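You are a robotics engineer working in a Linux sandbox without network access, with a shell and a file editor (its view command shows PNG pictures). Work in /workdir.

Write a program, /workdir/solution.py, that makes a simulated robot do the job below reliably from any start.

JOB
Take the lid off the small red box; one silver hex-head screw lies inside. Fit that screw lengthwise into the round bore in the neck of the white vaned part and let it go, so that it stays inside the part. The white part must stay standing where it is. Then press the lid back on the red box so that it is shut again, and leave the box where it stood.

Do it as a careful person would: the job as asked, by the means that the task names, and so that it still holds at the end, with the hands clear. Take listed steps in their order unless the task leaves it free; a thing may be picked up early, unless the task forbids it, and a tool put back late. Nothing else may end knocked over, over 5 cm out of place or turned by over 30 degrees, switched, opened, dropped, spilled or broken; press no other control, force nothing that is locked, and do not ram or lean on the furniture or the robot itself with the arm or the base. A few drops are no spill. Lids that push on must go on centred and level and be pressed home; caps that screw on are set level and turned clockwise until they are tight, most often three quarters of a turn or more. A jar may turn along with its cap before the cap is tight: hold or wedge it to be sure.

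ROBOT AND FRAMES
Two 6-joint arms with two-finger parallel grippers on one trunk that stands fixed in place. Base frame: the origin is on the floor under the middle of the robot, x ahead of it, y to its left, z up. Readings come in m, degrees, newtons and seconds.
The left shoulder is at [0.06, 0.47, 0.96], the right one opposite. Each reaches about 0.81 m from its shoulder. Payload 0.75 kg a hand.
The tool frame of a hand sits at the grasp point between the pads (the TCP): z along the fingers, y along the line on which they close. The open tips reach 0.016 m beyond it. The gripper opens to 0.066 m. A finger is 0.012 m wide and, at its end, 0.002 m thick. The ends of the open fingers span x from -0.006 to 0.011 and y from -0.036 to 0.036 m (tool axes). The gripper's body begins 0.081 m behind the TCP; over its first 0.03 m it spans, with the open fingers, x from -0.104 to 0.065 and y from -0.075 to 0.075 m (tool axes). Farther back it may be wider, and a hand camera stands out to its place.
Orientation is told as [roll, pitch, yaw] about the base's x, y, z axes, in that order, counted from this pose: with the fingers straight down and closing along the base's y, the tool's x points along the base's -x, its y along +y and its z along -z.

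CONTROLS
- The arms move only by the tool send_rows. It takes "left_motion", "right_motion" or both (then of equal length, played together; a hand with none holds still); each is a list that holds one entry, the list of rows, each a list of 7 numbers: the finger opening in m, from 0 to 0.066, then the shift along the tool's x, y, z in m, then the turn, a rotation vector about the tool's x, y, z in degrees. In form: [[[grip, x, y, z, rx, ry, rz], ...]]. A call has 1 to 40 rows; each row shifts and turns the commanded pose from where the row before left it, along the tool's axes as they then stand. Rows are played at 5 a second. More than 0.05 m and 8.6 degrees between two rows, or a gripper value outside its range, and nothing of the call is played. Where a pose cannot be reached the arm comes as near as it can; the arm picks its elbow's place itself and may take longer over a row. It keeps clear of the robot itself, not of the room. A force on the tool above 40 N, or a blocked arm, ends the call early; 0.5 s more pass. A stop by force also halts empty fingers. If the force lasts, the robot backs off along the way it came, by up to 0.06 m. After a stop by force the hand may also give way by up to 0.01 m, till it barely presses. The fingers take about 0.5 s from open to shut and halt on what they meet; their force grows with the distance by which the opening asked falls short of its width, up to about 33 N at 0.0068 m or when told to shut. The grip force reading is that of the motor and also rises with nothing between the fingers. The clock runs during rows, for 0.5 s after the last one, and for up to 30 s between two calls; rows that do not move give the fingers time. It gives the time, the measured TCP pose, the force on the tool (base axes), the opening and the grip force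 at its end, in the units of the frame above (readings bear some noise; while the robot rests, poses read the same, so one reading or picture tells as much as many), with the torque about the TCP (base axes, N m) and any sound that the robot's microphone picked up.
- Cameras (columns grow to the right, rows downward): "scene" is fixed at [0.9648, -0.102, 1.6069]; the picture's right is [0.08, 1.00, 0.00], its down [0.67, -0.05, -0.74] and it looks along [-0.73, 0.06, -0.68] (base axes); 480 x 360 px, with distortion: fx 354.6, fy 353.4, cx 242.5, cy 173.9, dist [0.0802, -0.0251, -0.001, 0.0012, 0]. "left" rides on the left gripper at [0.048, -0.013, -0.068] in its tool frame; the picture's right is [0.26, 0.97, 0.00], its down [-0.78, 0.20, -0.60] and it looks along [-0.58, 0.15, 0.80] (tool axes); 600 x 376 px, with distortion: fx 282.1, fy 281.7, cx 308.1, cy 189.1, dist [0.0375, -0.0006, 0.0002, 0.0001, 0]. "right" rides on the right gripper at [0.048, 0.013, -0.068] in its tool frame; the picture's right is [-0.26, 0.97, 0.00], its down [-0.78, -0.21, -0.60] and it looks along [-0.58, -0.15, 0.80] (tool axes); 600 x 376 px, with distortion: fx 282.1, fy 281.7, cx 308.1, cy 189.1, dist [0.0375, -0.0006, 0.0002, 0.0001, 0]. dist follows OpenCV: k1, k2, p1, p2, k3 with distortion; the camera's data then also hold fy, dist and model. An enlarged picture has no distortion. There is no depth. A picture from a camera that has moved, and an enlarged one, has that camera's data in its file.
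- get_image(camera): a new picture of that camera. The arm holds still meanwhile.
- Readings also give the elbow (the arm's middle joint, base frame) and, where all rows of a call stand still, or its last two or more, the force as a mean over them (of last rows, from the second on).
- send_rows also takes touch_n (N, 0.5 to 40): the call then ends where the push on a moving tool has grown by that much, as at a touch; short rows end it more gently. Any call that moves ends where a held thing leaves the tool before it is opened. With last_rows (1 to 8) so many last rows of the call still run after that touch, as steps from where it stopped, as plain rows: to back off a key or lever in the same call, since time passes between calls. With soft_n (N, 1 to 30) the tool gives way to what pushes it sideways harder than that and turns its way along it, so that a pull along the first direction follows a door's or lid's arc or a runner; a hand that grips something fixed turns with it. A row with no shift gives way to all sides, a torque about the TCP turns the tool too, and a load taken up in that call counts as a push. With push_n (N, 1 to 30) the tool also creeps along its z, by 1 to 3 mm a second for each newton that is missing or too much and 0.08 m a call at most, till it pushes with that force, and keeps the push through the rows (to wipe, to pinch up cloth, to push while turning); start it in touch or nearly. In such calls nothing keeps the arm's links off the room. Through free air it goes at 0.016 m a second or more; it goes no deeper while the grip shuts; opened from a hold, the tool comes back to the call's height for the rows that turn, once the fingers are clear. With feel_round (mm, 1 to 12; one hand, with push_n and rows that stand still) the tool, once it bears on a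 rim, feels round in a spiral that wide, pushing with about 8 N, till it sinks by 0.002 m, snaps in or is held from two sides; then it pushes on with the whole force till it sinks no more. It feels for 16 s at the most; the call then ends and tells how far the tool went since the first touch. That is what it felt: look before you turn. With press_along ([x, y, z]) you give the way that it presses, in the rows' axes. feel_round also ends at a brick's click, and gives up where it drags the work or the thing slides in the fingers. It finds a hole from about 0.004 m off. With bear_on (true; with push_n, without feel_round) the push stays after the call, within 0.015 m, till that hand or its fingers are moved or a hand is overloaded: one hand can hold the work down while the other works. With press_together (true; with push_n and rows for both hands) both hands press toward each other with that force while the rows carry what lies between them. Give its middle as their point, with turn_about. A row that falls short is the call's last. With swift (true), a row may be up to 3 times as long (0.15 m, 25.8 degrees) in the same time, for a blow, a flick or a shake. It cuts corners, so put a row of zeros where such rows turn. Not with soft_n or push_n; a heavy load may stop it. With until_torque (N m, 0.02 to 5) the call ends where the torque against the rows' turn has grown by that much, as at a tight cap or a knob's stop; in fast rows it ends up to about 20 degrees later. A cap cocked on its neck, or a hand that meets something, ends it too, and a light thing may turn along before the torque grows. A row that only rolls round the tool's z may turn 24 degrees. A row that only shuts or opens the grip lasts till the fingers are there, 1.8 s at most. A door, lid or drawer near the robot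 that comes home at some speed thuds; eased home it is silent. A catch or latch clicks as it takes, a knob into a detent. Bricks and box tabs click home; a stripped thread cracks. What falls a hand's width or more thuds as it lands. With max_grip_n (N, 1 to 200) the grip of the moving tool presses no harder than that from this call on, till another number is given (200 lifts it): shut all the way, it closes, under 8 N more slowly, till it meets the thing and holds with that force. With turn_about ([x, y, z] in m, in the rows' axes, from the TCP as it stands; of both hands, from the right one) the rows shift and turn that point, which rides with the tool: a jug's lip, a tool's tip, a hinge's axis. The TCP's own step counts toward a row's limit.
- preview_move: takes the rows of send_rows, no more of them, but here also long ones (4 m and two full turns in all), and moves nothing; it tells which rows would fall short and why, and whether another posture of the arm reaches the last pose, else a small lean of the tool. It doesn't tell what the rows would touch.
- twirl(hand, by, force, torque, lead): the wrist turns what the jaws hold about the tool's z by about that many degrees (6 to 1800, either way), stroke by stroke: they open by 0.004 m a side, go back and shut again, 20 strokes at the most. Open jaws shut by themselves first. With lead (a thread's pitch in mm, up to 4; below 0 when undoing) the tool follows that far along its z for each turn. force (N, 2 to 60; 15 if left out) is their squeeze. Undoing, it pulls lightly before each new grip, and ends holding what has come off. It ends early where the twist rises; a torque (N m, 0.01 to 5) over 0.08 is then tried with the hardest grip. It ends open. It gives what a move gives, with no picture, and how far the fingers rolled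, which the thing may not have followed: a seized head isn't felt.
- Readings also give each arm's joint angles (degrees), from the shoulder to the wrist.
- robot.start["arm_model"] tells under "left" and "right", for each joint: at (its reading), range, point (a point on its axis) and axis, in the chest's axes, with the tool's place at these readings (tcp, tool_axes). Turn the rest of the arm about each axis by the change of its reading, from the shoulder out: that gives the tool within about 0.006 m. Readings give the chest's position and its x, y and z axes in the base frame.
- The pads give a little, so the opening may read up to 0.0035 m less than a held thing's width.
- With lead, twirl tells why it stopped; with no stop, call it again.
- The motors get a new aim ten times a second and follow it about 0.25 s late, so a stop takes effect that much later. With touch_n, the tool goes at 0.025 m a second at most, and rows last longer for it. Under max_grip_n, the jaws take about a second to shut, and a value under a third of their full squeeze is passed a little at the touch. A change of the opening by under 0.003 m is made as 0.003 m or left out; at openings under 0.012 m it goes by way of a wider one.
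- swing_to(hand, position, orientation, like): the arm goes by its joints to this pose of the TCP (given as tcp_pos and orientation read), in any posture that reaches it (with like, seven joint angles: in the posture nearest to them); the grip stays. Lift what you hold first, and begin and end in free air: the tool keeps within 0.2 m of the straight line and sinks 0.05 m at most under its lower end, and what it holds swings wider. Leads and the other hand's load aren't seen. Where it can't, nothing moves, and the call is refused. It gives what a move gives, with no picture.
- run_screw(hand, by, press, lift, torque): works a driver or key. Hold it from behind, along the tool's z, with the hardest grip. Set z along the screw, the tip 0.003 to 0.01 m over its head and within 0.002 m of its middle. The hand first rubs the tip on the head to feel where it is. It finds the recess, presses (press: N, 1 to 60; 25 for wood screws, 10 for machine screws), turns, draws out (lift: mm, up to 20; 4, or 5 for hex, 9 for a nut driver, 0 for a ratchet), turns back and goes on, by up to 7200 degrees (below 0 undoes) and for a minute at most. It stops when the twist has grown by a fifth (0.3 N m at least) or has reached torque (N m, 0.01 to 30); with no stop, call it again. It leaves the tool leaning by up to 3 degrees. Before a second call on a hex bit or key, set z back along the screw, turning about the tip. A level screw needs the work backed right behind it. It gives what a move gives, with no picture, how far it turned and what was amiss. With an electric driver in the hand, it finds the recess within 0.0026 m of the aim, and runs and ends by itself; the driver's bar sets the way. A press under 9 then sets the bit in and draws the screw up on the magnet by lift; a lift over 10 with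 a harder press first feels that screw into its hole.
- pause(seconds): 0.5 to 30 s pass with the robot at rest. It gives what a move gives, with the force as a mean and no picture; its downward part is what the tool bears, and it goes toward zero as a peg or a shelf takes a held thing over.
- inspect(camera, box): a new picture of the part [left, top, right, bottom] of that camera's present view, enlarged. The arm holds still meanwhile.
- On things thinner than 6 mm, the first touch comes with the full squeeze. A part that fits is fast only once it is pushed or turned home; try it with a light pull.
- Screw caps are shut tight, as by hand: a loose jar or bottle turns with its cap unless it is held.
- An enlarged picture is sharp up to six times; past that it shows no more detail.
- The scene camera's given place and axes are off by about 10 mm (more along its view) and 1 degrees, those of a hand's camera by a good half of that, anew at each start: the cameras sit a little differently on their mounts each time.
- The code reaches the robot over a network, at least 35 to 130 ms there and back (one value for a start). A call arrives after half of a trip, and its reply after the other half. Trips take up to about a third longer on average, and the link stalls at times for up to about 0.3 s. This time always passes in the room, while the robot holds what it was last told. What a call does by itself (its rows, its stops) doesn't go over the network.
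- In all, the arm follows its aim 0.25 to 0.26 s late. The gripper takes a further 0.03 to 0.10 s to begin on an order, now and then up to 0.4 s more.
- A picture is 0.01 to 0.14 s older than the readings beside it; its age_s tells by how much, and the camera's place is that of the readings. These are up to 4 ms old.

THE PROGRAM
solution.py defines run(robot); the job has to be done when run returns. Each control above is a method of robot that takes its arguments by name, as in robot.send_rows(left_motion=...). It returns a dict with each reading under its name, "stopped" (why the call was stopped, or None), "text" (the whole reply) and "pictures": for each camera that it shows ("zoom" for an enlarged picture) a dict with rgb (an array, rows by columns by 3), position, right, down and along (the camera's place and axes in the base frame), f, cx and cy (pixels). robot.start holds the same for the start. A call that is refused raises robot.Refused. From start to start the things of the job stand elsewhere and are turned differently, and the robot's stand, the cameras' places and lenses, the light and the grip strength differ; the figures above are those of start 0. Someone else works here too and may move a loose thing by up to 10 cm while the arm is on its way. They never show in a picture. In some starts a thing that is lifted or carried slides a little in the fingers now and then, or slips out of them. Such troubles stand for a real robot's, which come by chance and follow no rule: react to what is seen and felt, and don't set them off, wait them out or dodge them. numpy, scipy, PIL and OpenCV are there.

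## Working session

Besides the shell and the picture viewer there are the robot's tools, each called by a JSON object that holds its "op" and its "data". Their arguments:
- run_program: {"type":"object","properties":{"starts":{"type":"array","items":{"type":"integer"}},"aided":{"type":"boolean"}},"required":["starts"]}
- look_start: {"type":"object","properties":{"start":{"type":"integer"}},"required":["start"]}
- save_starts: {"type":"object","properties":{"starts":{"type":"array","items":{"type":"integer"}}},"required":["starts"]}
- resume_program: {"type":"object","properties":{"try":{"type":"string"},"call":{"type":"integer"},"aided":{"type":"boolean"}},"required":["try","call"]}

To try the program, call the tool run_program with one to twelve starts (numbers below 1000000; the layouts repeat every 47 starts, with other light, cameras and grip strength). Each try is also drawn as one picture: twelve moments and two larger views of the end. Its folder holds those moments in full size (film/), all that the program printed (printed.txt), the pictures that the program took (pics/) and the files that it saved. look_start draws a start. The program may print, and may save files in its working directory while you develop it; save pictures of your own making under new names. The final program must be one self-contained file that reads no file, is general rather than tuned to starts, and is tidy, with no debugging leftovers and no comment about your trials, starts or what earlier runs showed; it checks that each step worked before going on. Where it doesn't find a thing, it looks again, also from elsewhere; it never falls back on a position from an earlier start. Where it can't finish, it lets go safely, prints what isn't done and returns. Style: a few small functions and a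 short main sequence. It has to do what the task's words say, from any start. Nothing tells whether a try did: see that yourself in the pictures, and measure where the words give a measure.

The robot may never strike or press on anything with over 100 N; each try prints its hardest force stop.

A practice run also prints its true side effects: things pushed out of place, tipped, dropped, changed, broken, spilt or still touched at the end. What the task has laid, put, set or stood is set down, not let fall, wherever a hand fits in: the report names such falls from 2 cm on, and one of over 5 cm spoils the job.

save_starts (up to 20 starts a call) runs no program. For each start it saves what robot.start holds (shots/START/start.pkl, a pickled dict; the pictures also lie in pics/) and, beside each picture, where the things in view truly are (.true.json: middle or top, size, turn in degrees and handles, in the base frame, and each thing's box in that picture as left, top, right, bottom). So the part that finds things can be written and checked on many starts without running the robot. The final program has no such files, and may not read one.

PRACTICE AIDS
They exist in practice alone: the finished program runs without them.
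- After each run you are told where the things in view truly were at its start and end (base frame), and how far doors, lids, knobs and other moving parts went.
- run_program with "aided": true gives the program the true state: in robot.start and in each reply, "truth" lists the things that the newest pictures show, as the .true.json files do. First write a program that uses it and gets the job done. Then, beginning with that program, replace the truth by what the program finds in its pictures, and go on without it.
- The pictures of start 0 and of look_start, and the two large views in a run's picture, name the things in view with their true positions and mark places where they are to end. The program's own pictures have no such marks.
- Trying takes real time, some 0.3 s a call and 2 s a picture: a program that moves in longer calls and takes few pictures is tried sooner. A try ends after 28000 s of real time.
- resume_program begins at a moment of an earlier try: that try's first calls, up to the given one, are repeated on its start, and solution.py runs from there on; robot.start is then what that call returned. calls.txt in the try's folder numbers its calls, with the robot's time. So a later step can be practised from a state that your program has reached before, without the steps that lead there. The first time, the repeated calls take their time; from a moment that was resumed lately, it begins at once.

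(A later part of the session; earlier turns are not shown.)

```bash
cd /workdir && wc -l dev/src/*.py && cat dev/src/a_base.py dev/src/b_see.py
```

```text
  357 dev/src/a_base.py
  296 dev/src/b_see.py
  243 dev/src/c_room.py
  192 dev/src/d_plan.py
  174 dev/src/e_look.py
  355 dev/src/f_job.py
 1617 total
"""Open the red box, drop its screw into the bore of the white part, and shut the box again."""
import re
from contextlib import suppress
from functools import cache, partial
from itertools import islice, product, takewhile

import cv2
import numpy as np
from numpy.linalg import inv, norm
from scipy.ndimage import distance_transform_edt, map_coordinates
from scipy.optimize import least_squares
from scipy.spatial import cKDTree
from scipy.spatial.transform import Rotation

TABLE = 0.78                          # height of the bench; all lengths in m
BOX = np.array([0.0375, 0.055, 0.045])    # half width, half length, height
LID = np.array([0.0393, 0.0568, 0.0035])
HANDLE = np.array([0.005, 0.025, 0.020])
FLOOR, WALL = 0.004, 0.003            # thickness of the box's floor and walls
SCREW, HEAD = 0.058, 0.017            # the screw's length, and its head across the flats
PART_TOP = TABLE + 0.16
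FOOT, NECK, BORE = 0.05, 0.029, 0.0215    # radii of the white part
OPEN, NARROW, PINCH = 0.066, 0.026, 0.02    # openings of the fingers
TIP = np.array([0.003, 0.0, 0.016])   # middle of the fingertips in the tool frame
X, Y, Z = np.eye(3)
DOWN = np.diag([-1.0, 1.0, -1.0])     # the tool's axes with the fingers straight down
STIFFNESS = np.degrees([2.9, 4.3, 4.5, 1.05, 0.95, 1.0])    # of the joints, in N m/rad


class Trouble(Exception):
    """A step did not work out; it may be tried again."""


def first(items):
    return next((item for item in items if item is not None), None)


# ---------------------------------------------------------------- geometry

def frame(rotation=np.eye(3), position=(0, 0, 0)):
    pose = np.eye(4)
    pose[:3, :3], pose[:3, 3] = rotation, position
    return pose


def turn(axis, degrees):
    return cv2.Rodrigues(np.radians(degrees) * np.asarray(axis, float))[0]


def spin(rotation):
    return Rotation.from_matrix(rotation).as_rotvec()


def shifted(pose, by):
    return frame(pose[:3, :3], pose[:3, 3] + by)


def apply(pose, points):
    return np.asarray(points) @ pose[:3, :3].T + pose[:3, 3]


def standing(x, y, yaw=0.0, z=TABLE):
    return frame(turn(Z, yaw), (x, y, z))


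def yaw_of(pose):
    return np.degrees(np.arctan2(pose[1, 0], pose[0, 0]))


def lean_of(pose):
    return np.degrees(np.arccos(-pose[2, 2]))


def levelled(pose):
    return standing(*pose[:2, 3], yaw_of(pose))


def aligned(pose, like):
    """The pose of a box or lid, given the half turn that brings it nearest to another pose."""
    return pose @ frame(turn(Z, 180 * round(yaw_of(inv(pose) @ like) / 180)))


def backed(pose, by):
    return shifted(pose, -by * pose[:3, 2])


def distance(a, b):
    return norm(a[:3, 3] - b[:3, 3])


def pointing(azimuth, lean, roll=0.0):
    """Tool axes with the fingers leaning out of the vertical toward an azimuth."""
    return turn(Z, azimuth) @ turn(Y, -lean) @ DOWN @ turn(Z, roll)


def tip_at(rotation, point):
    return frame(rotation, point - rotation @ TIP)


def between(a, b, share):
    w = spin(a[:3, :3].T @ b[:3, :3])
    return frame(a[:3, :3] @ cv2.Rodrigues(w * share)[0], a[:3, 3] + share * (b[:3, 3] - a[:3, 3]))


def steps(a, b, length, degrees):
    angle = np.degrees(norm(spin(a[:3, :3].T @ b[:3, :3])))
    n = int(max(distance(a, b) / length, angle / degrees)) + 1
    return [between(a, b, (i + 1) / n) for i in range(n)]


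def joint_steps(a, b, length):
    return list(np.linspace(a, b, int(np.abs(b - a).sum() / length) + 2)[1:])


# ---------------------------------------------------------------- the arms

class Hand:
    """One arm. q is what its motors read; pose is where the tool truly is, once calibrated."""

    def __init__(self, name, start, call):
        self.name, self.call = name, call
        model, joints = start["arm_model"][name], [0, 1, 3, 4, 5, 6]
        chest = frame(np.transpose(start["chest axes"]), start["chest position"])
        self.points = apply(chest, np.array(model["point"])[joints])
        axes = np.array(model["axis"])[joints] @ chest[:3, :3].T
        self.axes = axes / norm(axes, axis=1, keepdims=True)
        self.twists = np.zeros((6, 4, 4))
        self.twists[:, :3, :3] = np.cross(np.eye(3), self.axes[:, None])
        self.twists[:, :3, 3] = np.cross(self.points, self.axes)
        self.rest = np.radians(model["at"])[joints]
        self.limits = np.radians(model["range"])[joints]
        self.tool = chest @ frame(Rotation.from_matrix(np.transpose(model["tool_axes"])).as_matrix(), model["tcp"])
        self.side = np.sign(self.points[1, 1])
        self.error = self.usual_error = np.zeros(6)
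        self.thing, self.hold = None, frame()    # what the fingers hold, and its pose in the tool frame
        self.read(start)
        self.aim, self.grip = self.fk(self.q), OPEN
        self.mount = inv(self.aim) @ camera_pose(start["pictures"][name])
        self.camera, self.white = self.mount, 0

    def links(self, q):
        a = (q - self.rest)[:, None, None]
        links = np.eye(4) + np.sin(a) * self.twists + (1 - np.cos(a)) * (self.twists @ self.twists)
        for i in range(1, 6):
            links[i] = links[i - 1] @ links[i]
        return links

    def fk(self, q):
        return self.links(q)[5] @ self.tool

    def pivots(self, q):
        links = self.links(q)
        rotate = lambda v: np.einsum("nij,nj->ni", links[:, :3, :3], v)
        return rotate(self.points) + links[:, :3, 3], rotate(self.axes)

    def jacobian(self, q, point):
        points, axes = self.pivots(q)
        return np.vstack([np.cross(axes, point - points).T, axes.T])

    def ik(self, goal, q):
        for _ in range(40):
            pose = self.fk(q)
            miss = np.r_[goal[:3, 3] - pose[:3, 3], spin(goal[:3, :3] @ pose[:3, :3].T)]
            if norm(miss) < 1e-5:
                break
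            J = self.jacobian(q, pose[:3, 3])
            step = np.linalg.solve(J.T @ J + 1e-5 * np.eye(6), J.T @ miss)
            q = q + step * min(1, 0.4 / np.abs(step).max())
        return q

    def lags(self, q):
        """How far each joint rests from its command under the hand's weight, and trails it by friction."""
        load = self.jacobian(q, apply(self.fk(q), -0.13 * Z))[2]
        return (np.radians([0, 0.27, -0.38, 0, 0, 0] + [0, 3.6, 0, 6, 2.8, 0] * load),
                np.radians([0.21, 0.17, 0.54, 0.18, 0.3, 0.25] + [0, 2.26, 0, 3.2, 0, 0] * np.abs(load)))

    def reaches(self, goal, stretch=0.592):
        return 0.25 < norm(goal[:3, 3] - 0.2 * goal[:3, 2] - self.points[1]) < stretch

    def azimuth(self, point):
        return np.degrees(np.arctan2(point[1] - self.points[1, 1], point[0] - self.points[1, 0]))

    def posture(self, goal):
        """True joint angles for a pose, elbow up and forearm little rolled; None if there are none."""
        if not self.reaches(goal):
            return None
        base = np.radians(self.azimuth(goal[:3, 3] - 0.2 * goal[:3, 2])) * self.axes[0, 2]
        for bend, roll in product((1.0, -0.5), (0, 2, -2)):
            q = self.ik(goal, np.array([base, 0.4, 1.4, 0, bend, roll]))
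            if np.cos(q[3]) < 0:
                q[3:] = q[3] + np.pi, -q[4], q[5] + np.pi
            q = (q + np.pi) % (2 * np.pi) - np.pi
            if np.abs(self.fk(q) - goal).max() < 1e-3 and q[2] > 0.3:
                return q if np.all((self.limits - (q - self.usual_error)[:, None]) * [-1, 1] > 0.1) else None
        return None

    def read(self, reply):
        value = lambda key: reply[f"{self.name}_{key}"]
        rotation = Rotation.from_euler("xyz", value("orientation"), degrees=True).as_matrix() @ DOWN
        self.q = self.ik(frame(rotation, value("tcp_pos")), np.radians(np.delete(value("joint angles"), 2)))
        self.width = value("width")
        if self.width < 0.003:
            self.thing = None

    @property
    def angles(self):
        return self.q + self.error

    @property
    def pose(self):
        return self.fk(self.angles)

    @property
    def load(self):
        return apply(self.hold, POINTS[self.thing])

    @property
    def command(self):
        return self.ik(self.aim, self.q)

    def settle(self, q):
        """Let the robot itself swing to these joint readings, if it will, so that the commanded pose is known again."""
        pose = self.fk(q)
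        orientation = Rotation.from_matrix(pose[:3, :3] @ DOWN).as_euler("xyz", degrees=True)
        with suppress(Trouble):
            self.call("swing_to", hand=self.name, position=pose[:3, 3].tolist(), orientation=orientation.tolist(),
                      like=np.insert(np.degrees(q), 2, 0).tolist())
            self.aim = pose

    def play(self, path, **options):
        """Lead the commanded pose along a path of joint angles."""
        rows = []
        for q in path:
            for pose in steps(self.aim, self.fk(q), 0.045, 8):
                step, self.aim = inv(self.aim) @ pose, pose
                rows.append([self.grip, *step[:3, 3].tolist(), *np.degrees(spin(step[:3, :3])).tolist()])
        for i in range(0, len(rows), 40):
            reply = self.call("send_rows", **{f"{self.name}_motion": [rows[i:i + 40]]}, **options)
            if reply["stopped"] or "out of reach" in reply["text"]:
                self.aim = self.fk(self.q)
                raise Trouble(reply["stopped"] or f"the {self.name} arm fell short of its way")

    def move(self, goal, step=0.02, trim=0):
        """Go straight to a pose, leading each joint by its lag; then trim what is left, so many times."""
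        q, lag, path = self.q, self.command - self.q, []
        for pose in steps(self.pose, goal, step, 250 * step):
            last, q = q, self.ik(pose, q + self.error) - self.error
            sag, friction = self.lags(q)
            lag = lag + np.clip(np.abs(q - last) / 7e-4, 0, 1) * (sag + friction * np.sign(q - last) - lag)
            path.append(q + lag)
        self.play(path)
        for _ in range(trim):
            if distance(self.pose, goal) < 0.0007:
                break
            miss, lag = q - self.q, self.command - self.q
            lead = np.where(miss > 0, np.maximum(lag, sag + 0.7 * friction), np.minimum(lag, sag - 0.7 * friction))
            self.play([np.where(np.abs(miss) > 5e-4, q + lead, self.q + lag)])

    def swing(self, postures):
        """Go by the joints through a close row of postures."""
        path, last = [], self.q
        for q in np.array(postures) - self.error:
            sag, friction = self.lags(q)
            path.append(q + sag + friction * np.sign(q - last))
            last = q
        self.play(path)

    def pushing(self, force, point):
        """How far the command must lead the joints for the hand to exert this force at a point."""
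        bend = self.jacobian(self.angles, point)[:3].T @ force / STIFFNESS
        sag, friction = self.lags(self.q)
        return bend + sag + friction * np.clip(bend / 0.005, -1, 1)

    def relax(self):
        self.play([self.q + self.lags(self.q)[0]])

    def jaws(self, width):
        if width != self.grip:
            self.grip = width
            self.play([self.command])

    def look(self):
        return View(self.call("get_image", camera=self.name)["pictures"][self.name], self)


# ---------------------------------------------------------------- pictures

def camera_pose(picture):
    axes = np.transpose([picture["right"], picture["down"], picture["along"]])
    return frame(Rotation.from_matrix(axes).as_matrix(), picture["position"])


class View:
    """A hand camera's picture, freed of distortion, with the joint angles at which it was taken."""

    def __init__(self, picture, hand):
        f = picture["f"]
        self.K = np.array([[f, 0, picture["cx"]], [0, picture.get("fy", f), picture["cy"]], [0, 0, 1]])
        self.size = np.array(picture["rgb"].shape[1::-1])
        maps = cv2.initUndistortRectifyMap(self.K, np.array(picture.get("dist", [0.0] * 5)), None, self.K,
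                                           self.size.tolist(), cv2.CV_32FC1)
        self.rgb = cv2.remap(picture["rgb"].astype(np.float32), *maps, cv2.INTER_LINEAR, borderMode=cv2.BORDER_REPLICATE)
        self.grey = cv2.GaussianBlur(self.rgb[..., 1], (0, 0), 0.7)
        self.valid = (np.min(maps, 0) > 2) & (maps[0] < self.size[0] - 3) & (maps[1] < self.size[1] - 3)
        self.hand, self.width = hand, hand.width
        self.q = hand.ik(camera_pose(picture) @ inv(hand.mount), hand.q)

    @property
    def pose(self):
        return self.hand.fk(self.q + self.hand.error) @ self.hand.camera

    def project(self, points, pose=None):
        p = apply(inv(self.pose if pose is None else pose), points) @ self.K.T
        return p[..., :2] / np.maximum(p[..., 2:], 0.005)

    def onto(self, pixels, z):
        """Where the rays of these pixels meet the level plane at height z."""
        pose = self.pose
        rays = np.c_[pixels, np.ones(len(pixels))] @ (pose[:3, :3] @ inv(self.K)).T
        return pose[:3, 3] + rays * (z - pose[2, 3]) / np.minimum(rays[:, 2:], -1e-3)

    def covered(self, points, margin=2):
        """Mask of what a convex body, given by its points, covers of the picture."""
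        mask, points = np.zeros(self.valid.shape, np.uint8), points[apply(inv(self.pose), points)[:, 2] > 0.015]
        if len(points) > 2:
            cv2.fillConvexPoly(mask, cv2.convexHull(self.project(points).astype(np.int32)), 1)
        return cv2.dilate(mask, np.ones((2 * margin + 1,) * 2)) > 0

    def clear(self, bodies=()):
        """Mask of the pixels that are hidden neither by this hand's fingers nor by the given bodies."""
        tool = self.pose @ inv(self.hand.camera)
        fingers = [self.covered(apply(tool, finger_points(self.width, [side]))) for side in (1, -1)]
        return self.valid & ~np.any(fingers + [self.covered(body, 6) for body in bodies], 0)


def sample(image, pixels, order=1):
    return map_coordinates(image.astype(np.float32), [pixels[..., 1], pixels[..., 0]], order=order)


def normals_of(tangents):
    return tangents[..., ::-1] * [1, -1] / (norm(tangents, axis=-1, keepdims=True) + 1e-9)


def fit_edges(grey, usable, contour, x, spread):
    """Adjust x till a contour lies on dark-to-bright edges; gives x and the share of it that does."""
    guess = x
    for reach in (5, 3, 2):
        pixels, normals = contour(x)
        probes = pixels[:, None] + normals[:, None] * np.arange(-reach, reach + 0.1, 0.25)[:, None]
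        rise = sample(grey, probes + 0.7 * normals[:, None]) - sample(grey, probes - 0.7 * normals[:, None])
        found = probes[np.arange(len(pixels)), rise.argmax(1)]
        good = (rise.max(1) > 4) & (sample(usable, probes, 0).min(1) > 0)
        misses = lambda y: ((contour(y)[0] - found) * normals).sum(1)[good]
        x = least_squares(lambda y: np.r_[misses(y), 0.5 * (y - guess) / spread], x,
                          loss="cauchy", f_scale=0.5, x_scale=spread, max_nfev=15).x
< truncated lines 364-405 >
...pixels + normals * (6.25 * inside - 2.58)[:, None]
        dent = np.array([cv2.pointPolygonTest(hull, tuple(p), True) for p in pixels])
        good = (levels[:, 0] - levels[:, -1] > 14) & (sample(legible, probes[:, -1], 0) > 0) & (dent < 2)
        if good.sum() > 30:
            patches.append((hull[:, 0], edge[good][::1 + good.sum() // 150]))
    return patches


def outline_misses(view, camera, pixels, shape):
    """Signed distances in pixels from the red silhouette of a shape, seen from a camera pose in its frame."""
    def misses(part):
        corners = view.project(part, camera)
        hull = corners[cv2.convexHull(corners.astype(np.float32), returnPoints=False)[:, 0]]
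        normals = normals_of(np.roll(hull, -1, 0) - hull)
        return (pixels @ normals.T - (hull * normals).sum(1)).max(1)

    return np.min([misses(part) for part in shape], 0)


def robust_fit(misses, x, spread, scales):
    guess = x
    for scale in scales:
        x = least_squares(lambda y: np.r_[misses(y), scale * np.tanh((y - guess) / spread / 3) * 3], x,
                          loss="cauchy", f_scale=scale, x_scale=spread, max_nfev=20).x
    return x


def fit_red(sightings, shape, pose):
    """Fit the place of a red thing together with the joint errors of the arms that saw it.
    Gives its pose, those errors, and by how many pixels the worst of the outlines misses."""
    hands = list(dict.fromkeys(view.hand for view, _ in sightings))
    errors = lambda x: dict(zip(hands, x[3:].reshape(-1, 6)))
    place = lambda x: standing(*x[:3], pose[2, 3])

    def misses(x):
        return [outline_misses(view, inv(place(x)) @ view.hand.fk(view.q + errors(x)[view.hand]) @ view.hand.camera,
                               pixels, shape) for view, pixels in sightings]

    x = robust_fit(lambda x: np.concatenate(misses(x)), np.r_[pose[:2, 3], yaw_of(pose), np.ravel([h.usual_error for h in hands])],
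                   np.r_[0.03, 0.03, 15, [0.02] * 6 * len(hands)], (20, 5, 2, 0.7))
    return place(x), errors(x), max(np.percentile(np.abs(m), 70) for m in misses(x))


def recognise(view, shape, near=None, hidden=()):
    """The pose, joint errors and edge points of the red patch that has this shape; None if there is none."""
    corners, fits, leeway = np.vstack(shape), [], 0.055 if view.hand.usual_error.any() else 0.12
    for hull, pixels in red_patches(view, hidden):
        middle = view.onto([(hull.min(0) + hull.max(0)) / 2], TABLE + corners[:, 2].mean())[0]
        if norm(middle - (view.pose if near is None else near)[:3, 3]) > (0.8 if near is None else 0.16):
            continue
        guesses = [standing(*middle[:2], yaw + (0 if near is None else yaw_of(near))) for yaw in (0, 60, -60)]
        for guess in guesses if near is None else [near] + guesses:
            pose, errors, miss = fit_red([(view, pixels)], shape, guess)
            seen = view.project(apply(pose, corners), view.hand.fk(view.q + errors[view.hand]) @ view.hand.camera)
            share = cv2.contourArea(hull) / cv2.contourArea(cv2.convexHull(seen.astype(np.float32)))
            if miss < 1.2 and 0.6 < share < 1.15 and np.abs(errors[view.hand] - view.hand.usual_error).max() < leeway:
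                fits.append((miss, pose, errors[view.hand], pixels))
                if miss < 0.5:
                    break
    return min(fits, key=lambda fit: fit[0])[1:] if fits else None


def fit_held_lid(view, expected):
    """The lid's pose in the frame of the hand that holds it."""
    patches = red_patches(view)
    if not patches:
        raise Trouble("the lid is not in the hand")
    pixels = max(patches, key=lambda patch: cv2.contourArea(patch[0]))[1]
    grasp = frame(position=HANDLE[2] / 2 * Z)
    place = lambda x: expected @ grasp @ frame(cv2.Rodrigues(x[3:])[0], x[:3]) @ inv(grasp)
    misses = lambda x: outline_misses(view, inv(place(x)) @ view.hand.camera, pixels, LOOSE_LID[:1])
    x = robust_fit(misses, np.zeros(6), np.array([0.004, 0.003, 0.004, 0.04, 0.08, 0.08]), (20, 5, 2, 0.7))
    note("held lid", x[:3] * 1e3, np.degrees(x[3:]), np.percentile(np.abs(misses(x)), [50, 70, 90]))  # dbg
    if np.median(np.abs(misses(x))) > 1.5:
        raise Trouble("the lid is not in the hand")
    return place(x)


def fit_lid_on_rim(view, box, hidden):
    """How the loose lid on the rim is shifted and turned against the box; None if the view does not tell."""
    camera = lambda x: frame(cv2.Rodrigues(x[6:])[0], x[3:6]) @ inv(box) @ view.pose
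    shape = lambda x: OPEN_BOX + [apply(standing(*x[:3], BOX[2]), part) for part in LOOSE_LID]
    for _, pixels in red_patches(view, hidden):
        misses = lambda x: outline_misses(view, camera(x), pixels, shape(x))
        x = robust_fit(misses, np.zeros(9), np.array([0.005, 0.005, 1, 0.02, 0.02, 0.002, 0.005, 0.005, 0.1]), (20, 5, 2, 0.7))
        note("   rim", x[:2] * 1e3, round(x[2], 1), x[3:6] * 1e3, np.degrees(x[6:]), len(pixels), np.percentile(np.abs(misses(x)), [50, 80, 90]), true_offset(box))  # dbg
        if len(pixels) > 70 and np.percentile(np.abs(misses(x)), 80) < 1 and norm(x[3:6]) < 0.04:
            return standing(*x[:3], 0)
    return None


def head_sign(view, screw, usable):
    """How much more the edges of a head stand out beside a streak at its +y end than at its -y end."""
    tint = np.log(cv2.GaussianBlur(view.rgb, (0, 0), 1) + 12)
    tint -= 0.6 * tint.mean(2, keepdims=True)
    middle, axis = apply(screw, HEAD / 2 * Z), screw[:3, 1]
    across = np.cross(axis, view.pose[:3, 3] - middle)
    flanks = middle + np.outer(np.outer([1, -1], np.linspace(0.0065, 0.0105, 5)), across / norm(across))

    def edges(end):
        pixels = view.project(flanks + end * np.arange(0.014, 0.037, 0.001)[:, None, None] * axis)
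        levels = np.array([sample(tint[..., colour], pixels) for colour in range(3)])
        seen = sample(usable, pixels, 0)
        return norm((levels[:, 2:] - levels[:, :-2]) * seen[2:] * seen[:-2])

    return edges(1) - edges(-1)


def find_screw(view, floor, mask, usable):
    """The pose of the bright, screw-sized streak within a mask, lying at this height; its head is toward +y."""
    light = cv2.GaussianBlur(view.rgb.min(2), (0, 0), 0.8)
    ground = cv2.morphologyEx(cv2.GaussianBlur(light, (0, 0), 1.5), cv2.MORPH_OPEN, np.ones((17, 17)))
    bright = ((light > 1.25 * ground + 22) & mask).astype(np.uint8)
    count, labels = cv2.connectedComponents(cv2.morphologyEx(bright, cv2.MORPH_CLOSE, np.ones((4, 4))))
    found = []
    for pixels in (np.argwhere(labels == label)[:, ::-1] for label in np.flatnonzero(np.bincount(labels.ravel()) > 80)[1:]):
        points = view.onto(pixels, floor + HEAD / 2)[:, :2]
        axes = np.linalg.svd(points - points.mean(0), full_matrices=False)[2]
        along, across = axes @ points.T
        (low, high), breadth = np.percentile(along, [0.5, 99.5]), np.ptp(np.percentile(across, [10, 90]))
        note("   streak", round(high - low, 4), round(breadth, 4), len(points))  # dbg
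        if 0.042 < high - low < 0.068 and 0.0025 < breadth < 0.012:
            yaw = np.degrees(np.arctan2(-axes[0, 0], axes[0, 1]))
            at = lambda middle, yaw: standing(*np.array([middle, np.median(across)]) @ axes, yaw, floor)
            sign = head_sign(view, at((low + high) / 2, yaw), usable)
            screw = at(low + 0.028, yaw) if sign > 0 else at(high - 0.028, yaw + 180)
            note("   head", round(sign, 2))  # dbg
            if sample(mask, view.project(apply(screw, [[0, y, HEAD / 2] for y in (-0.031, 0.026)])), 0).all():
                found.append((light[pixels[:, 1], pixels[:, 0]].sum(), screw))
    return max(found, key=lambda item: item[0])[1] if found else None


# ---------------------------------------------------------------- the white part and the bench

def circle(radius, z, count=36):
    angles = np.linspace(0, 2 * np.pi, count, endpoint=False)
    return np.c_[radius * np.cos(angles), radius * np.sin(angles), np.full(count, z)]


PART = [np.vstack([circle(radius + 0.005, z) for z in heights]) for radius, heights in ((FOOT, (-0.16, -0.085)), (NECK, (-0.085, 0)))]


def grid(low, high, gap):
    xs, ys = np.meshgrid(np.arange(low[0], high[0], gap), np.arange(low[1], high[1], gap), indexing="ij")
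    return np.dstack([xs, ys, np.zeros_like(xs)])


def spot_mouth(view, around, span, hidden):
    """The likeliest place of the white part's mouth in a view, and how well it stands out there."""
    places, clear = grid(around[:2] - span, around[:2] + span, 0.003).reshape(-1, 1, 3), view.clear(hidden)
    places = places[sample(clear, view.project(places[:, 0] + PART_TOP * Z), 0) > 0]
    if len(places) == 0:
        return around, 0
    light = np.log(cv2.GaussianBlur(view.rgb.min(2), (0, 0), 1.2) + 15)
    light = np.where(clear, light - np.median(light[clear]), 0)
    ring = lambda image, radius, z: sample(image, view.project(places + circle(radius, z, 16)))
    rim = ring(light, (NECK + BORE) / 2, PART_TOP)
    edges = sum(np.minimum(rim - ring(light, radius, PART_TOP), 0.4).mean(1) for radius in (BORE - 0.005, NECK + 0.005))
    foot = np.median(ring(light, 0.035, TABLE + 0.075) + 1 - ring(clear, 0.035, TABLE + 0.075), 1)
    score = edges * np.maximum(np.minimum(np.median(rim, 1), foot + 0.4), 0)
    return places[score.argmax(), 0] + PART_TOP * Z, score.max()


def find_mouth(view, around, span, hidden=()):
    """The middle of the bore's mouth, from the two edges of its bright rim; None if it does not show.
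    The dark castings have the same shape, so a mouth in a new place counts only if its rim is white."""
    def contour(x):
        pixels = [view.project(x + circle(radius, 0, 60)) for radius in (BORE, NECK)]
        normals = [side * normals_of(np.roll(p, -1, 0) - np.roll(p, 1, 0)) for p, side in zip(pixels, (-1, 1))]
        return np.vstack(pixels), np.vstack(normals)

    mouth, score = spot_mouth(view, around, span, hidden)
    if score < 0.05:
        span < 0.2 and note("   no mouth", round(score, 2))  # dbg
        return None
    mouth, share = fit_edges(view.grey, view.clear(hidden), contour, mouth, np.array([0.02, 0.02, 0.008]))
    white = np.median(sample(view.rgb.min(2), view.project(mouth + circle((NECK + BORE) / 2, 0)))) > view.hand.white
    note("   mouth", mouth * 1e3, round(score, 2), round(share, 2), white)  # dbg
    likely = norm((mouth - around)[:2]) < 0.022 or (white and score > 0.15 and share > 0.45)
    return mouth if likely and share > 0.36 and abs(mouth[2] - PART_TOP) < 0.025 else None


def mouth_is_clear(view, mouth):
    """Whether a view shows next to no sharp edges within the bore's mouth."""
    points = grid((-BORE, -BORE), (BORE, BORE), 0.001).reshape(-1, 3)
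    pixels = view.project(mouth + points[norm(points, axis=1) < BORE - 0.004])
    edges = np.hypot(*np.gradient(np.log(view.grey + 20))) * view.clear()
    note("   clutter", [int((sample(edges, pixels) > t).sum()) for t in (0.03, 0.05, 0.08, 0.12)])  # dbg
    return (sample(edges, pixels) > 0.08).sum() < 50


CELL = 0.005
BENCH = grid((0.1, -0.6), (0.8, 0.65), CELL) + TABLE * Z


def bare_bench(view, seeds, box):
    """Which cells of BENCH a view shows as the smooth surface that runs round the seed points, or as the box."""
    soft = cv2.GaussianBlur(np.log(view.grey + 20), (0, 0), 1.2)
    smooth = (np.hypot(*np.gradient(soft)) < 0.012) & view.clear()
    labels = cv2.connectedComponents(cv2.erode(smooth.astype(np.uint8), np.ones((3, 3))))[1]
    votes = np.bincount(sample(labels, view.project(seeds), 0).astype(int))
    bench = np.isin(labels, [label for label in np.flatnonzero(votes >= 6) if label]) | view.covered(box) & view.clear()
    return sample(cv2.dilate(bench.astype(np.uint8), np.ones((7, 7))), view.project(BENCH), 0) > 0


def map_bench(views, box, mouth):
    """Two maps of distances: to whatever is not bare bench, and to the large unknown things that stand on it."""
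    seeds = np.vstack([box[:3, 3] + circle(0.08, 0), [p for p in circle(0.07, TABLE) + mouth * [1, 1, 0] if p[0] > mouth[0]]])
    bare = np.any([bare_bench(view, seeds, apply(box, np.vstack(SHUT_BOX))) for view in views], 0)
    wider_than = lambda mask, size: cv2.morphologyEx(mask.astype(np.uint8), cv2.MORPH_OPEN, cv2.getStructuringElement(
        cv2.MORPH_ELLIPSE, (int(size / CELL),) * 2)) > 0
    taken = wider_than(~bare, 0.016)
    tall = wider_than(taken & (np.cumsum(bare, 0) > 4) & (norm(BENCH[..., :2] - mouth[:2], axis=2) > 0.08), 0.056)
    return [CELL * distance_transform_edt(~mask) for mask in (taken, tall)]


def overview(picture):
    """The brightness of the scene camera's picture over the cells of BENCH, at the height of the white part's vanes."""
    K = np.array([[picture["f"], 0, picture["cx"]], [0, picture.get("fy", picture["f"]), picture["cy"]], [0, 0, 1]])
    points = apply(inv(camera_pose(picture)), BENCH.reshape(-1, 3) + 0.08 * Z)
    pixels = cv2.projectPoints(points, np.zeros(3), np.zeros(3), K, np.array(picture.get("dist", [0.0] * 5)))[0]
    return sample(cv2.GaussianBlur(picture["rgb"].min(2), (0, 0), 1), pixels.reshape(*BENCH.shape[:2], 2))


def lookup(distances, points):
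    return map_coordinates(distances, ((points[:, :2] - BENCH[0, 0, :2]) / CELL).T, order=0, mode="nearest")


# ---------------------------------------------------------------- calibration

FINGER_EDGES = np.array([[[17.5, 22.35, -30], [7.98, 2.14, 17.19]], [[7.98, -0.07, 17.19], [-1.85, -0.07, 17.19]],
                         [[-1.85, -0.07, 17.19], [-22.52, 5.62, -40]]]) / 1000


def calibrate_camera(hand, views):
    """Find how the camera really sits on the hand, from the silhouette of the open fingers, and what it shows as white."""
    view, grey = views[0], np.max([v.grey for v in views], 0)
    points, ahead = [], []
    for side, ((a, b), count) in product((1, -1), zip(FINGER_EDGES + Y * OPEN / 2, (20, 6, 20))):
        line = np.linspace(a, b, count + 2)[1:-1] * [1, side, 1]
        points += list(line)
        ahead += list(line - side * 0.01 * (b - a) * [1, side, 1])
    camera = lambda x: shifted(hand.mount, x[:3]) @ frame(cv2.Rodrigues(x[3:])[0])

    def contour(x):
        pixels = view.project(points, camera(x))
        return pixels, normals_of(view.project(ahead, camera(x)) - pixels)

    grid = np.array(list(product(np.arange(-0.018, 0.0181, 0.0015), repeat=3)))
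    pixels, normals = view.project(points - grid[:, None], hand.mount), contour(np.zeros(6))[1]
    soft = cv2.GaussianBlur(np.log(grey + 10), (0, 0), 1.5)
    rise = np.clip(sample(soft, pixels + 2 * normals) - sample(soft, pixels - 2 * normals), -0.1, 0.4)
    x, share = fit_edges(grey, view.valid, contour, np.r_[grid[rise.mean(1).argmax()], 0, 0, 0], np.repeat([0.005, 0.006], 3))
    if share < 0.4:
        raise Trouble(f"the {hand.name} camera does not show its fingers")
    hand.camera = camera(x)
    hand.white = min(1.73 * np.median([np.median(v.rgb.min(2)[v.clear()]) for v in views]) + 11, 205)
```

```bash
cd /workdir && cat dev/src/d_plan.py dev/src/e_look.py
```

```text
# ---------------------------------------------------------------- choosing poses

def planned(cell, plan, complaint):
    """What plan() finds once the empty hands are parked, if need be with narrower margins."""
    for hand in sorted(cell.hands, key=lambda hand: -hand.pose[2, 3]):
        if hand.thing is None:
            park(cell, hand)
    if cell.stirred:
        find_part(cell, first(hand for hand in cell.hands if hand.thing is None), overhead(cell.mouth))
    for cell.caution in (1, 0.6, 0.3):
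        found = plan()
        cell.caution < 1 and note("    caution", cell.caution, complaint)  # dbg
        cell.caution = 1
        if found is not None:
            return found
    raise Trouble(complaint)


def lid_on(box):
    return shifted(box, BOX[2] * Z)


def handle_grips(cell, hands, *lids):
    """The hands, with grips in the lid's frame, that can pinch its handle at all these poses; the most upright first."""
    for lean, hand, roll in product((0, 12, -12, 24, -24, 34, -34), hands, (0, 180)):
        rotation = pointing(0, lean, roll)
        grip = tip_at(rotation, 0.0135 * Z + 0.008 * rotation[:, 2])
        if all(handle_posture(cell, hand, lid, grip) is not None for lid in lids):
            yield hand, grip


def carrier(cell, *lids):
    return first(handle_grips(cell, cell.nearest_first(lids[0]), *lids))


def handle_posture(cell, hand, lid, grip):
    """The posture for a grip on the handle, if the lid can also be looked at from just behind it."""
    pose = lid @ grip
    if cell.posture(hand, view_pose(hand, pose[:3, :3], lid[:3, 3] + 0.01 * Z * np.sign(TABLE + 0.02 - lid[2, 3]), 0.17), OPEN) is None:
        return None
    return cell.posture(hand, pose, OPEN, tips=False)


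def wall_push(cell, hand, box, beside):
    """A pose in the box's frame that sets the lower fingertip on an end wall under the lid, and the wall's inward normal."""
    for (lean, roll), skew, end, side in product(((70, 90), (66, 68), (62, 45)), (0, 15, -15, 28, -28), (1, -1), (1, -1)):
        rotation, inward = pointing(-90 * end + skew, lean, side * roll), -end * Y
        lower_finger = -np.sign(rotation[2, 1]) * NARROW / 2 * rotation[:, 1]
        push = tip_at(rotation, -inward * (BOX[1] + 0.003) + 0.04 * Z - lower_finger)
        poses = [box @ shifted(push, -0.012 * inward), view_pose(hand, (box @ push)[:3, :3], apply(box, 0.035 * Z), 0.22), box @ push]
        if hand.reaches(poses[2], 0.56) and all(cell.posture(hand, pose, width, 0.014, False, beside) is not None
                                                 for pose, width in zip(poses, (NARROW, OPEN, NARROW))):
            return push, inward
    return None


def wall_gap(points):
    """How far points in the box's frame keep inside its walls."""
    low = points[points[:, 2] < BOX[2] + 0.002]
    return (BOX[:2] - WALL - np.abs(low[:, :2])).min()


def screw_grips(screw, box):
    """Ways to pinch a lying screw near its tip, as tool poses in its frame; the best first."""
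    ways = []
    for along, lean, roll in product((-0.015, -0.008), (0, 8, -8, 16, -16, 24, -24), (0, 180)):
        centred = 0 if box is None else np.degrees(np.arctan(apply(inv(screw) @ box, along * Y)[0] / 0.05))
        for side in np.linspace(centred, 0, int(abs(centred) / 4) + 1):
            rotation = turn(Y, side) @ pointing(90, lean, roll)
            grip = tip_at(rotation, along * Y + (0.0085 + 0.002 * abs(side) / 20) * Z + 0.0075 * rotation[:, 2])
            gap = 1 if box is None else wall_gap(apply(inv(box) @ screw @ grip, finger_points(PINCH)))
            if gap > -0.005:
                ways.append((min(gap, 0.002) - 0.3 * along - 0.00002 * abs(lean - 8), grip))
    return [grip for _, grip in sorted(ways, key=lambda way: -way[0])]


def insertion(cell, hand, grip):
    """A tool pose, counted from the mouth, that holds a screw so gripped head first in the bore; else None."""
    at = lambda pose: shifted(pose, cell.mouth)
    for depth, tilt, skew in product((0.028, 0.02, 0.012), (0, 8, 16), (20, -20, 40, -40, 0, 60, -60, 80, -80)):
        upright = frame(turn(X, tilt - 90), (SCREW / 2 - depth) * Z) @ shifted(grip, -HEAD / 2 * Z)
        heading = np.degrees(np.arctan2(upright[1, 2], upright[0, 2]))
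        pose = frame(turn(Z, hand.azimuth(cell.mouth) + skew - heading)) @ upright
        poses = [at(shifted(pose, (depth + 0.015) * Z)), mouth_view(hand, pose, cell.mouth)]
        if (pose[2, 2] < 0.01 and all(map(hand.reaches, poses)) and cell.posture(hand, at(pose), NARROW, 0.005) is not None
                and all(cell.posture(hand, p, PINCH) is not None for p in poses)):
            return pose
    return None


def mouth_view(hand, pose, mouth):
    """The pose, turned like the given one or tipped down from it, from which the mouth is looked at."""
    across = np.cross(Z, pose[:3, 2])
    rotation = turn(across / norm(across), max(lean_of(pose) - (68 if pose[2, 0] > 0 else 35), 0)) @ pose[:3, :3]
    return view_pose(hand, rotation, mouth, 0.18, True)


def screw_plan(cell, screw, box, onward=True):
    """A hand and a grip with which it can take the screw and, if so asked, put it into the bore; else None."""
    for grip, hand in product(screw_grips(screw, box), cell.nearest_first(screw)):
        pose = screw @ grip
        target = screw[:3, 3] if box is None else apply(box, 0.035 * Z)
        poses = [backed(pose, 0.06), view_pose(hand, pose[:3, :3], target, 0.17)]
        if (all(map(hand.reaches, poses)) and cell.posture(hand, pose, PINCH, 0.012, tips=False) is not None
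                and all(cell.posture(hand, p, OPEN) is not None for p in poses)
                and (box is not None or cell.red_gap(apply(pose, tool_points(PINCH))) > 0.002)
                and (not onward or insertion(cell, hand, grip) is not None)):
            return hand, grip
    return None


def shutting_plan(cell):
    """A hand and a grip that bring the lid from the bench onto the box, and the lid's pose as that grip counts it."""
    lid = aligned(cell.lid, cell.box)
    return first((hand, grip, pose) for hand, grip in handle_grips(cell, cell.nearest_first(cell.box), lid_on(cell.box))
                 for pose in (lid, lid @ frame(turn(Z, 180))) if handle_posture(cell, hand, pose, grip) is not None)


def can_go_on(cell, lifter, grip, box):
    """Whether, with the box at this pose, the lid can be held and laid aside, and the screw be brought to the bore."""
    return (cell.posture(lifter, lid_on(box) @ grip, OPEN, tips=False) is not None
            and first(bare_spots(cell, lifter, grip, box, 0.03 * cell.caution, 0.18 / cell.caution)) is not None
            and all(screw_plan(cell, box @ frame(position=(x, 0.012, FLOOR)), box) for x in (-0.012, 0.012)))


def opening_plan(cell, box):
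    """For the box at this pose: the hand that takes the handle, its grip, and the other hand's push on the wall."""
    for lifter, grip in handle_grips(cell, cell.nearest_first(box), lid_on(box)):
        if lean_of(grip) > 13 / cell.caution:
            break
        holder = cell.other(lifter)
        push = wall_push(cell, holder, box, cell.beside(holder, lifter.posture(lid_on(box) @ grip)))
        if push and all(can_go_on(cell, lifter, grip, box @ frame(position=shove * push[1])) for shove in (0, 0.018)):
            return lifter, grip, *push
    return None


def places_round(pose, gap, yaws):
    """Poses on the bench, in the order of how far they are shifted and turned from this one."""
    shifts = np.arange(-0.24, 0.241, gap)
    moves = sorted(product(shifts, shifts, yaws), key=lambda move: np.hypot(*move[:2]) + abs(move[2]) / 700)
    return (standing(pose[0, 3] + dx, pose[1, 3] + dy, yaw_of(pose) + yaw) for dx, dy, yaw in moves)


def can_carry(cell, place):
    """Whether one hand can carry the box straight to a place, over bare bench."""
    return (all(cell.room_for(apply(pose, POINTS["lid"]), 0.004, 0.008) for pose in steps(cell.box, place, 0.03, 30)[::-1])
            and carrier(cell, lid_on(place), lid_on(cell.box)))


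def working_place(cell):
    """The nearest place to which the box can be carried so that both hands can work on it."""
    places = places_round(cell.box if cell.home is None else cell.home, 0.03, (0, 20, -20, 40, -40, 60, -60, 80, -80))
    return first(place for place in places if can_carry(cell, place) and opening_plan(cell, place))


def home_place(cell):
    """Where the box first stood, or the nearest place to that; the box's own pose if it is as good as there."""
    near = lambda place: distance(place, cell.home) < 0.004 / cell.caution ** 3
    for place in takewhile(near, places_round(cell.home, 0.012, (0, 12, -12))):
        if distance(place, cell.box) < 0.01 and abs(yaw_of(inv(cell.box) @ place)) < 6:
            return cell.box
        if can_carry(cell, place):
            return place
    return None


def bare_spots(cell, hand, grip, box, margin, within):
    """Places so near the box, and by a margin off the white part, on which this hand can lay what it holds."""
    for spot in places_round(box, 0.02, (0, 30, -30, 60, -60, 90, -90)):
        points = apply(spot, POINTS[hand.thing or "lid"])
        if (distance(spot, box) < within and all(hand.reaches(backed(spot @ grip, by), 0.6 - margin / 3) for by in (0, 0.07))
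                and cell.room_for(points, 0.008 * cell.caution, margin) and from_block(points, box, BOX) > 0.01 + 0.02 * cell.caution
                and (cell.lid is None or from_block(points, cell.lid, LID_BLOCK) > 0.01)
                and from_block(apply(spot @ grip, finger_points(OPEN)), box, BOX) > 0.01 + 0.012 * cell.caution):
            q = handle_posture(cell, hand, spot, grip)
            if q is not None and from_part(body(hand, q), cell.mouth) > margin and cell.gap(apply(spot @ grip, GRIPPER)) > margin / 2.5:
                yield spot


def resting_places(cell, hand):
    """Where to lay what a hand holds; first the places from which a hand can best go on with it."""
    box = aligned(cell.box, hand.pose @ hand.hold)
    onward = list(handle_grips(cell, cell.nearest_first(box), lid_on(box)))
    for margin, within in (0.11, 0.2), (0.06, 0.2), (0.015, 0.2), (0.015, 1):
        spots = list(islice(bare_spots(cell, hand, inv(hand.hold), box, margin, within), 300))
        if hand.thing == "lid":
            yield from (spot for (taker, grip), spot in product(onward, spots) if handle_posture(cell, taker, spot, grip) is not None)
        else:
            yield from (spot for spot in spots if screw_plan(cell, spot, None))
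    yield from spots

# ---------------------------------------------------------------- looking for things

SWEEPS = ((0, 0.06), (0, 0.0), (15, 0.03))    # lean of the hand, and where a row of views begins


def views_from(cell, hand, postures):
    """A view from each of these postures to which there is a way."""
    for posture in postures:
        way = way_to(cell, hand, posture)
        if way:
            follow(cell, hand, way)
            yield hand.look()


def sweep(cell, hand, lean, start):
    """Views of the bench from a row of places above it."""
    places = [(0.28, y * hand.side, 1.09) for y in start + 0.13 * np.arange(3)]
    views = list(views_from(cell, hand, [hand.posture(frame(pointing(0, lean), place)) for place in places]))
    park(cell, hand)
    return views


def spread_out(choices, count):
    """So many of the outlooks, as unlike each other as can be."""
    chosen = sorted(choices, key=lambda choice: norm(choice[0][[3, 5]]))[:1]
    while chosen and len(chosen) < min(count, len(choices)):
        chosen.append(max(choices, key=lambda c: min(norm((c[0] - d[0]) * [2, 2, 2, 1, 1, 0.5]) for d in chosen)))
    return [posture for posture, _ in chosen]


def calibrate_arms(cell, box):
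    """Find the errors of the joint readings from views of the box; gives the box's pose and the views."""
    sightings = []
    for hand in cell.hands:
        choices = outlooks(cell, hand, apply(box, 0.03 * Z), (0.22, 0.26, 0.3, 0.35, 0.4), PART_TOP)
        for view in views_from(cell, hand, spread_out(choices, 5)):
            found = recognise(view, SHUT_BOX, box)
            sightings += [(view, found[2])] if found else []
        park(cell, hand)
    if min(sum(view.hand is hand for view, _ in sightings) for hand in cell.hands) < 2:
        raise Trouble("a hand does not get a good sight of the box")
    box, errors, miss = fit_red(sightings, SHUT_BOX, box)
    note("calibrated", len(sightings), round(miss, 2), *[np.degrees(e) for e in errors.values()])  # dbg
    if miss > 5:
        raise Trouble("the views of the box disagree")
    for hand in cell.hands:
        hand.error = hand.usual_error = errors[hand]
    return box, [view for view, _ in sightings]


def survey(cell):
    """Find the box and the white part, calibrate cameras and arms, and map the bench."""
    views, box, cell.mouth = [], None, None
    for hand in cell.hands:
        hand.settle(hand.posture(home(hand)))
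    for row in SWEEPS:
        for hand in cell.hands:
            views += sweep(cell, hand, *row)
            calibrate_camera(hand, [view for view in views if view.hand is hand])
        if box is None:
            seen = max(filter(None, (recognise(view, SHUT_BOX) for view in views)), key=lambda found: len(found[2]), default=None)
            box, more = calibrate_arms(cell, seen[0]) if seen else (None, [])
        mouth = None if box is None else first(find_mouth(view, box[:3, 3], 0.45) for view in views[::-1])
        if mouth is not None:
            cell.box, cell.mouth = box, np.r_[mouth[:2], PART_TOP]
            cell.free, cell.tall = map_bench(views + more, box, mouth)
            return
    raise Trouble("the red box and the white part were not both found")


def search(cell, hand, target, spot, height=PART_TOP, cost=None):
    """What spot() finds in a view: first from outlooks on the target, then from all over the bench."""
    choices, hand.error = outlooks(cell, hand, target, (0.2, 0.25, 0.3, 0.36), height), hand.usual_error
    postures = ([min(choices, key=cost)[0]] if cost and choices else []) + spread_out(choices, 3)
    found = first(map(spot, views_from(cell, hand, postures)))
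    if found is not None:
        return found
    park(cell, hand)
    lookers = [h for h in cell.hands if h.pose[2, 3] > PART_TOP]
    return first(spot(view) for row in SWEEPS for looker in lookers for view in sweep(cell, looker, *row))


def in_the_way(cell, hand, name=None):
    """The bodies that may hide a thing from this hand's camera."""
    other, red = cell.other(hand), {"box": (cell.box, OPEN_BOX), "lid": (cell.lid, LOOSE_LID)}
    bodies = [apply(other.pose, points) for points in (finger_points(other.width, [1]), finger_points(other.width, [-1]), GRIPPER)]
    bodies += [apply(pose, np.vstack(shape)) for key, (pose, shape) in red.items() if name not in (None, key) and pose is not None]
    thing, camera = red.get(name, [None])[0], hand.pose @ hand.camera
    if name is not None and (thing is None or (camera - thing)[:2, 3] @ (cell.mouth - thing[:3, 3])[:2] > 0):
        bodies += [cell.mouth + piece for piece in PART]
    return bodies + [apply(hand.pose, hand.load)]


def find_part(cell, hand, cost):
    """Look where the white part stands now; gives whether that is elsewhere than before."""
    cell.stirred = False
    mouth = search(cell, hand, cell.mouth, lambda view: find_mouth(view, cell.mouth, 0.14, in_the_way(cell, view.hand)), cost=cost)
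    if mouth is None:
        raise Trouble("the white part is not to be seen")
    moved = norm((mouth - cell.mouth)[:2]) > 0.022
    if moved:
        cell.mouth = np.r_[mouth[:2], PART_TOP]
        cell.glance()
    return moved


def check_part(cell, hand, pose, within=0.12):
    """Before a hand takes up a pose near the white part, see that the part still stands where it did."""
    near = hand.posture(pose)
    cost = lambda choice: norm((choice[0] - near) * [2, 2, 2, 1, 1, 0.5]) + 3 * norm((choice[1] - cell.mouth)[:2])
    if near is not None and from_part(body(hand, near), cell.mouth) < within and find_part(cell, hand, cost):
        raise Trouble("the white part has been moved")


def locate(cell, hand, name, rotation, length=0.17):
    """Go close to the box or the lid, turned as the hand will work, and see just where it is from there."""
    known, shape = getattr(cell, name), LOOSE_LID if name == "lid" else SHUT_BOX if cell.covered else OPEN_BOX
    target, hand.error = apply(known, 0.01 * Z if name == "lid" else 0.035 * Z), hand.usual_error
    spot = lambda view: recognise(view, shape, known, in_the_way(cell, view.hand, name))
    askew = (view_pose(hand, turn(cell.dice.normal(size=3), 8) @ rotation, target, length + 0.02) for _ in range(12))
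    travel(cell, hand, view_pose(hand, rotation, target, length))
    close = spot(hand.look())
    if not close:
        close = first(map(spot, islice(views_from(cell, hand, (cell.posture(hand, pose, OPEN) for pose in askew)), 3)))
        travel(cell, hand, view_pose(hand, rotation, target, length))
    found = close or search(cell, hand, target, spot)
    if found is None:
        raise Trouble(f"the {name} is not to be seen")
    pose = aligned(found[0], known)
    twist = yaw_of(inv(known) @ pose)
    setattr(cell, name, pose)
    note("  located", name, hand.name, (found[0] - known)[:2, 3] * 1e3, round(twist, 1), np.degrees(found[1] - hand.usual_error), off_truth(name, found[0]))  # dbg
    if not close or distance(found[0], known) > 0.035 or abs(twist) > 20:
        raise Trouble(f"the {name} is not where it was")
    hand.error = found[1]


def screw_on_bench(cell, view):
    places = view.onto(np.argwhere(np.ones_like(view.valid))[:, ::-1], TABLE)
    bare = (lookup(cell.free, places) > 0.004) & (norm(places - view.pose[:3, 3], axis=1) < 0.5)
    mask = bare.reshape(view.valid.shape) & view.clear(in_the_way(cell, view.hand, "screw") + [cell.mouth + np.vstack(PART)])
    return find_screw(view, TABLE, mask, mask & (cv2.dilate(redness(view)[1], np.ones((9, 9))) == 0))


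def spot_screw(cell, view):
    """The screw's pose if this view shows it, in the open box or on the bench."""
    found = recognise(view, OPEN_BOX, cell.box, in_the_way(cell, view.hand, "box"))
    if found:
        box, view.hand.error = aligned(found[0], cell.box), found[1]
        inside = [view.covered(apply(box, slab(*BOX[:2] - WALL, 0.003, heights)), 0) for heights in ([BOX[2]], [FLOOR, HEAD])]
        screw = find_screw(view, TABLE + FLOOR, inside[0] & inside[1] & view.clear(), view.clear())
        if screw is not None:
            cell.box = box
            return screw
    view.hand.error = view.hand.usual_error
    return screw_on_bench(cell, view)


def overhead(target):
    """A cost that prefers the outlooks straight above a target."""
    return lambda choice: norm((choice[1] - target) * [1, 1, 0.3])


def oblique(target, dice):
    """A cost that prefers the outlooks that see a target from the side, and not always the same one."""
    return lambda choice: norm((choice[1] - target) * [1, 1, 2.5]) * dice.uniform(1, 1.2)


def see_mouth(cell, hand, pose):
    """A close view of the bore's mouth, from behind a pose for putting the screw in, and the mouth's place in it."""
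    travel(cell, hand, mouth_view(hand, pose, cell.mouth))
    view = hand.look()
    return view, find_mouth(view, cell.mouth, 0.03, in_the_way(cell, hand))
```

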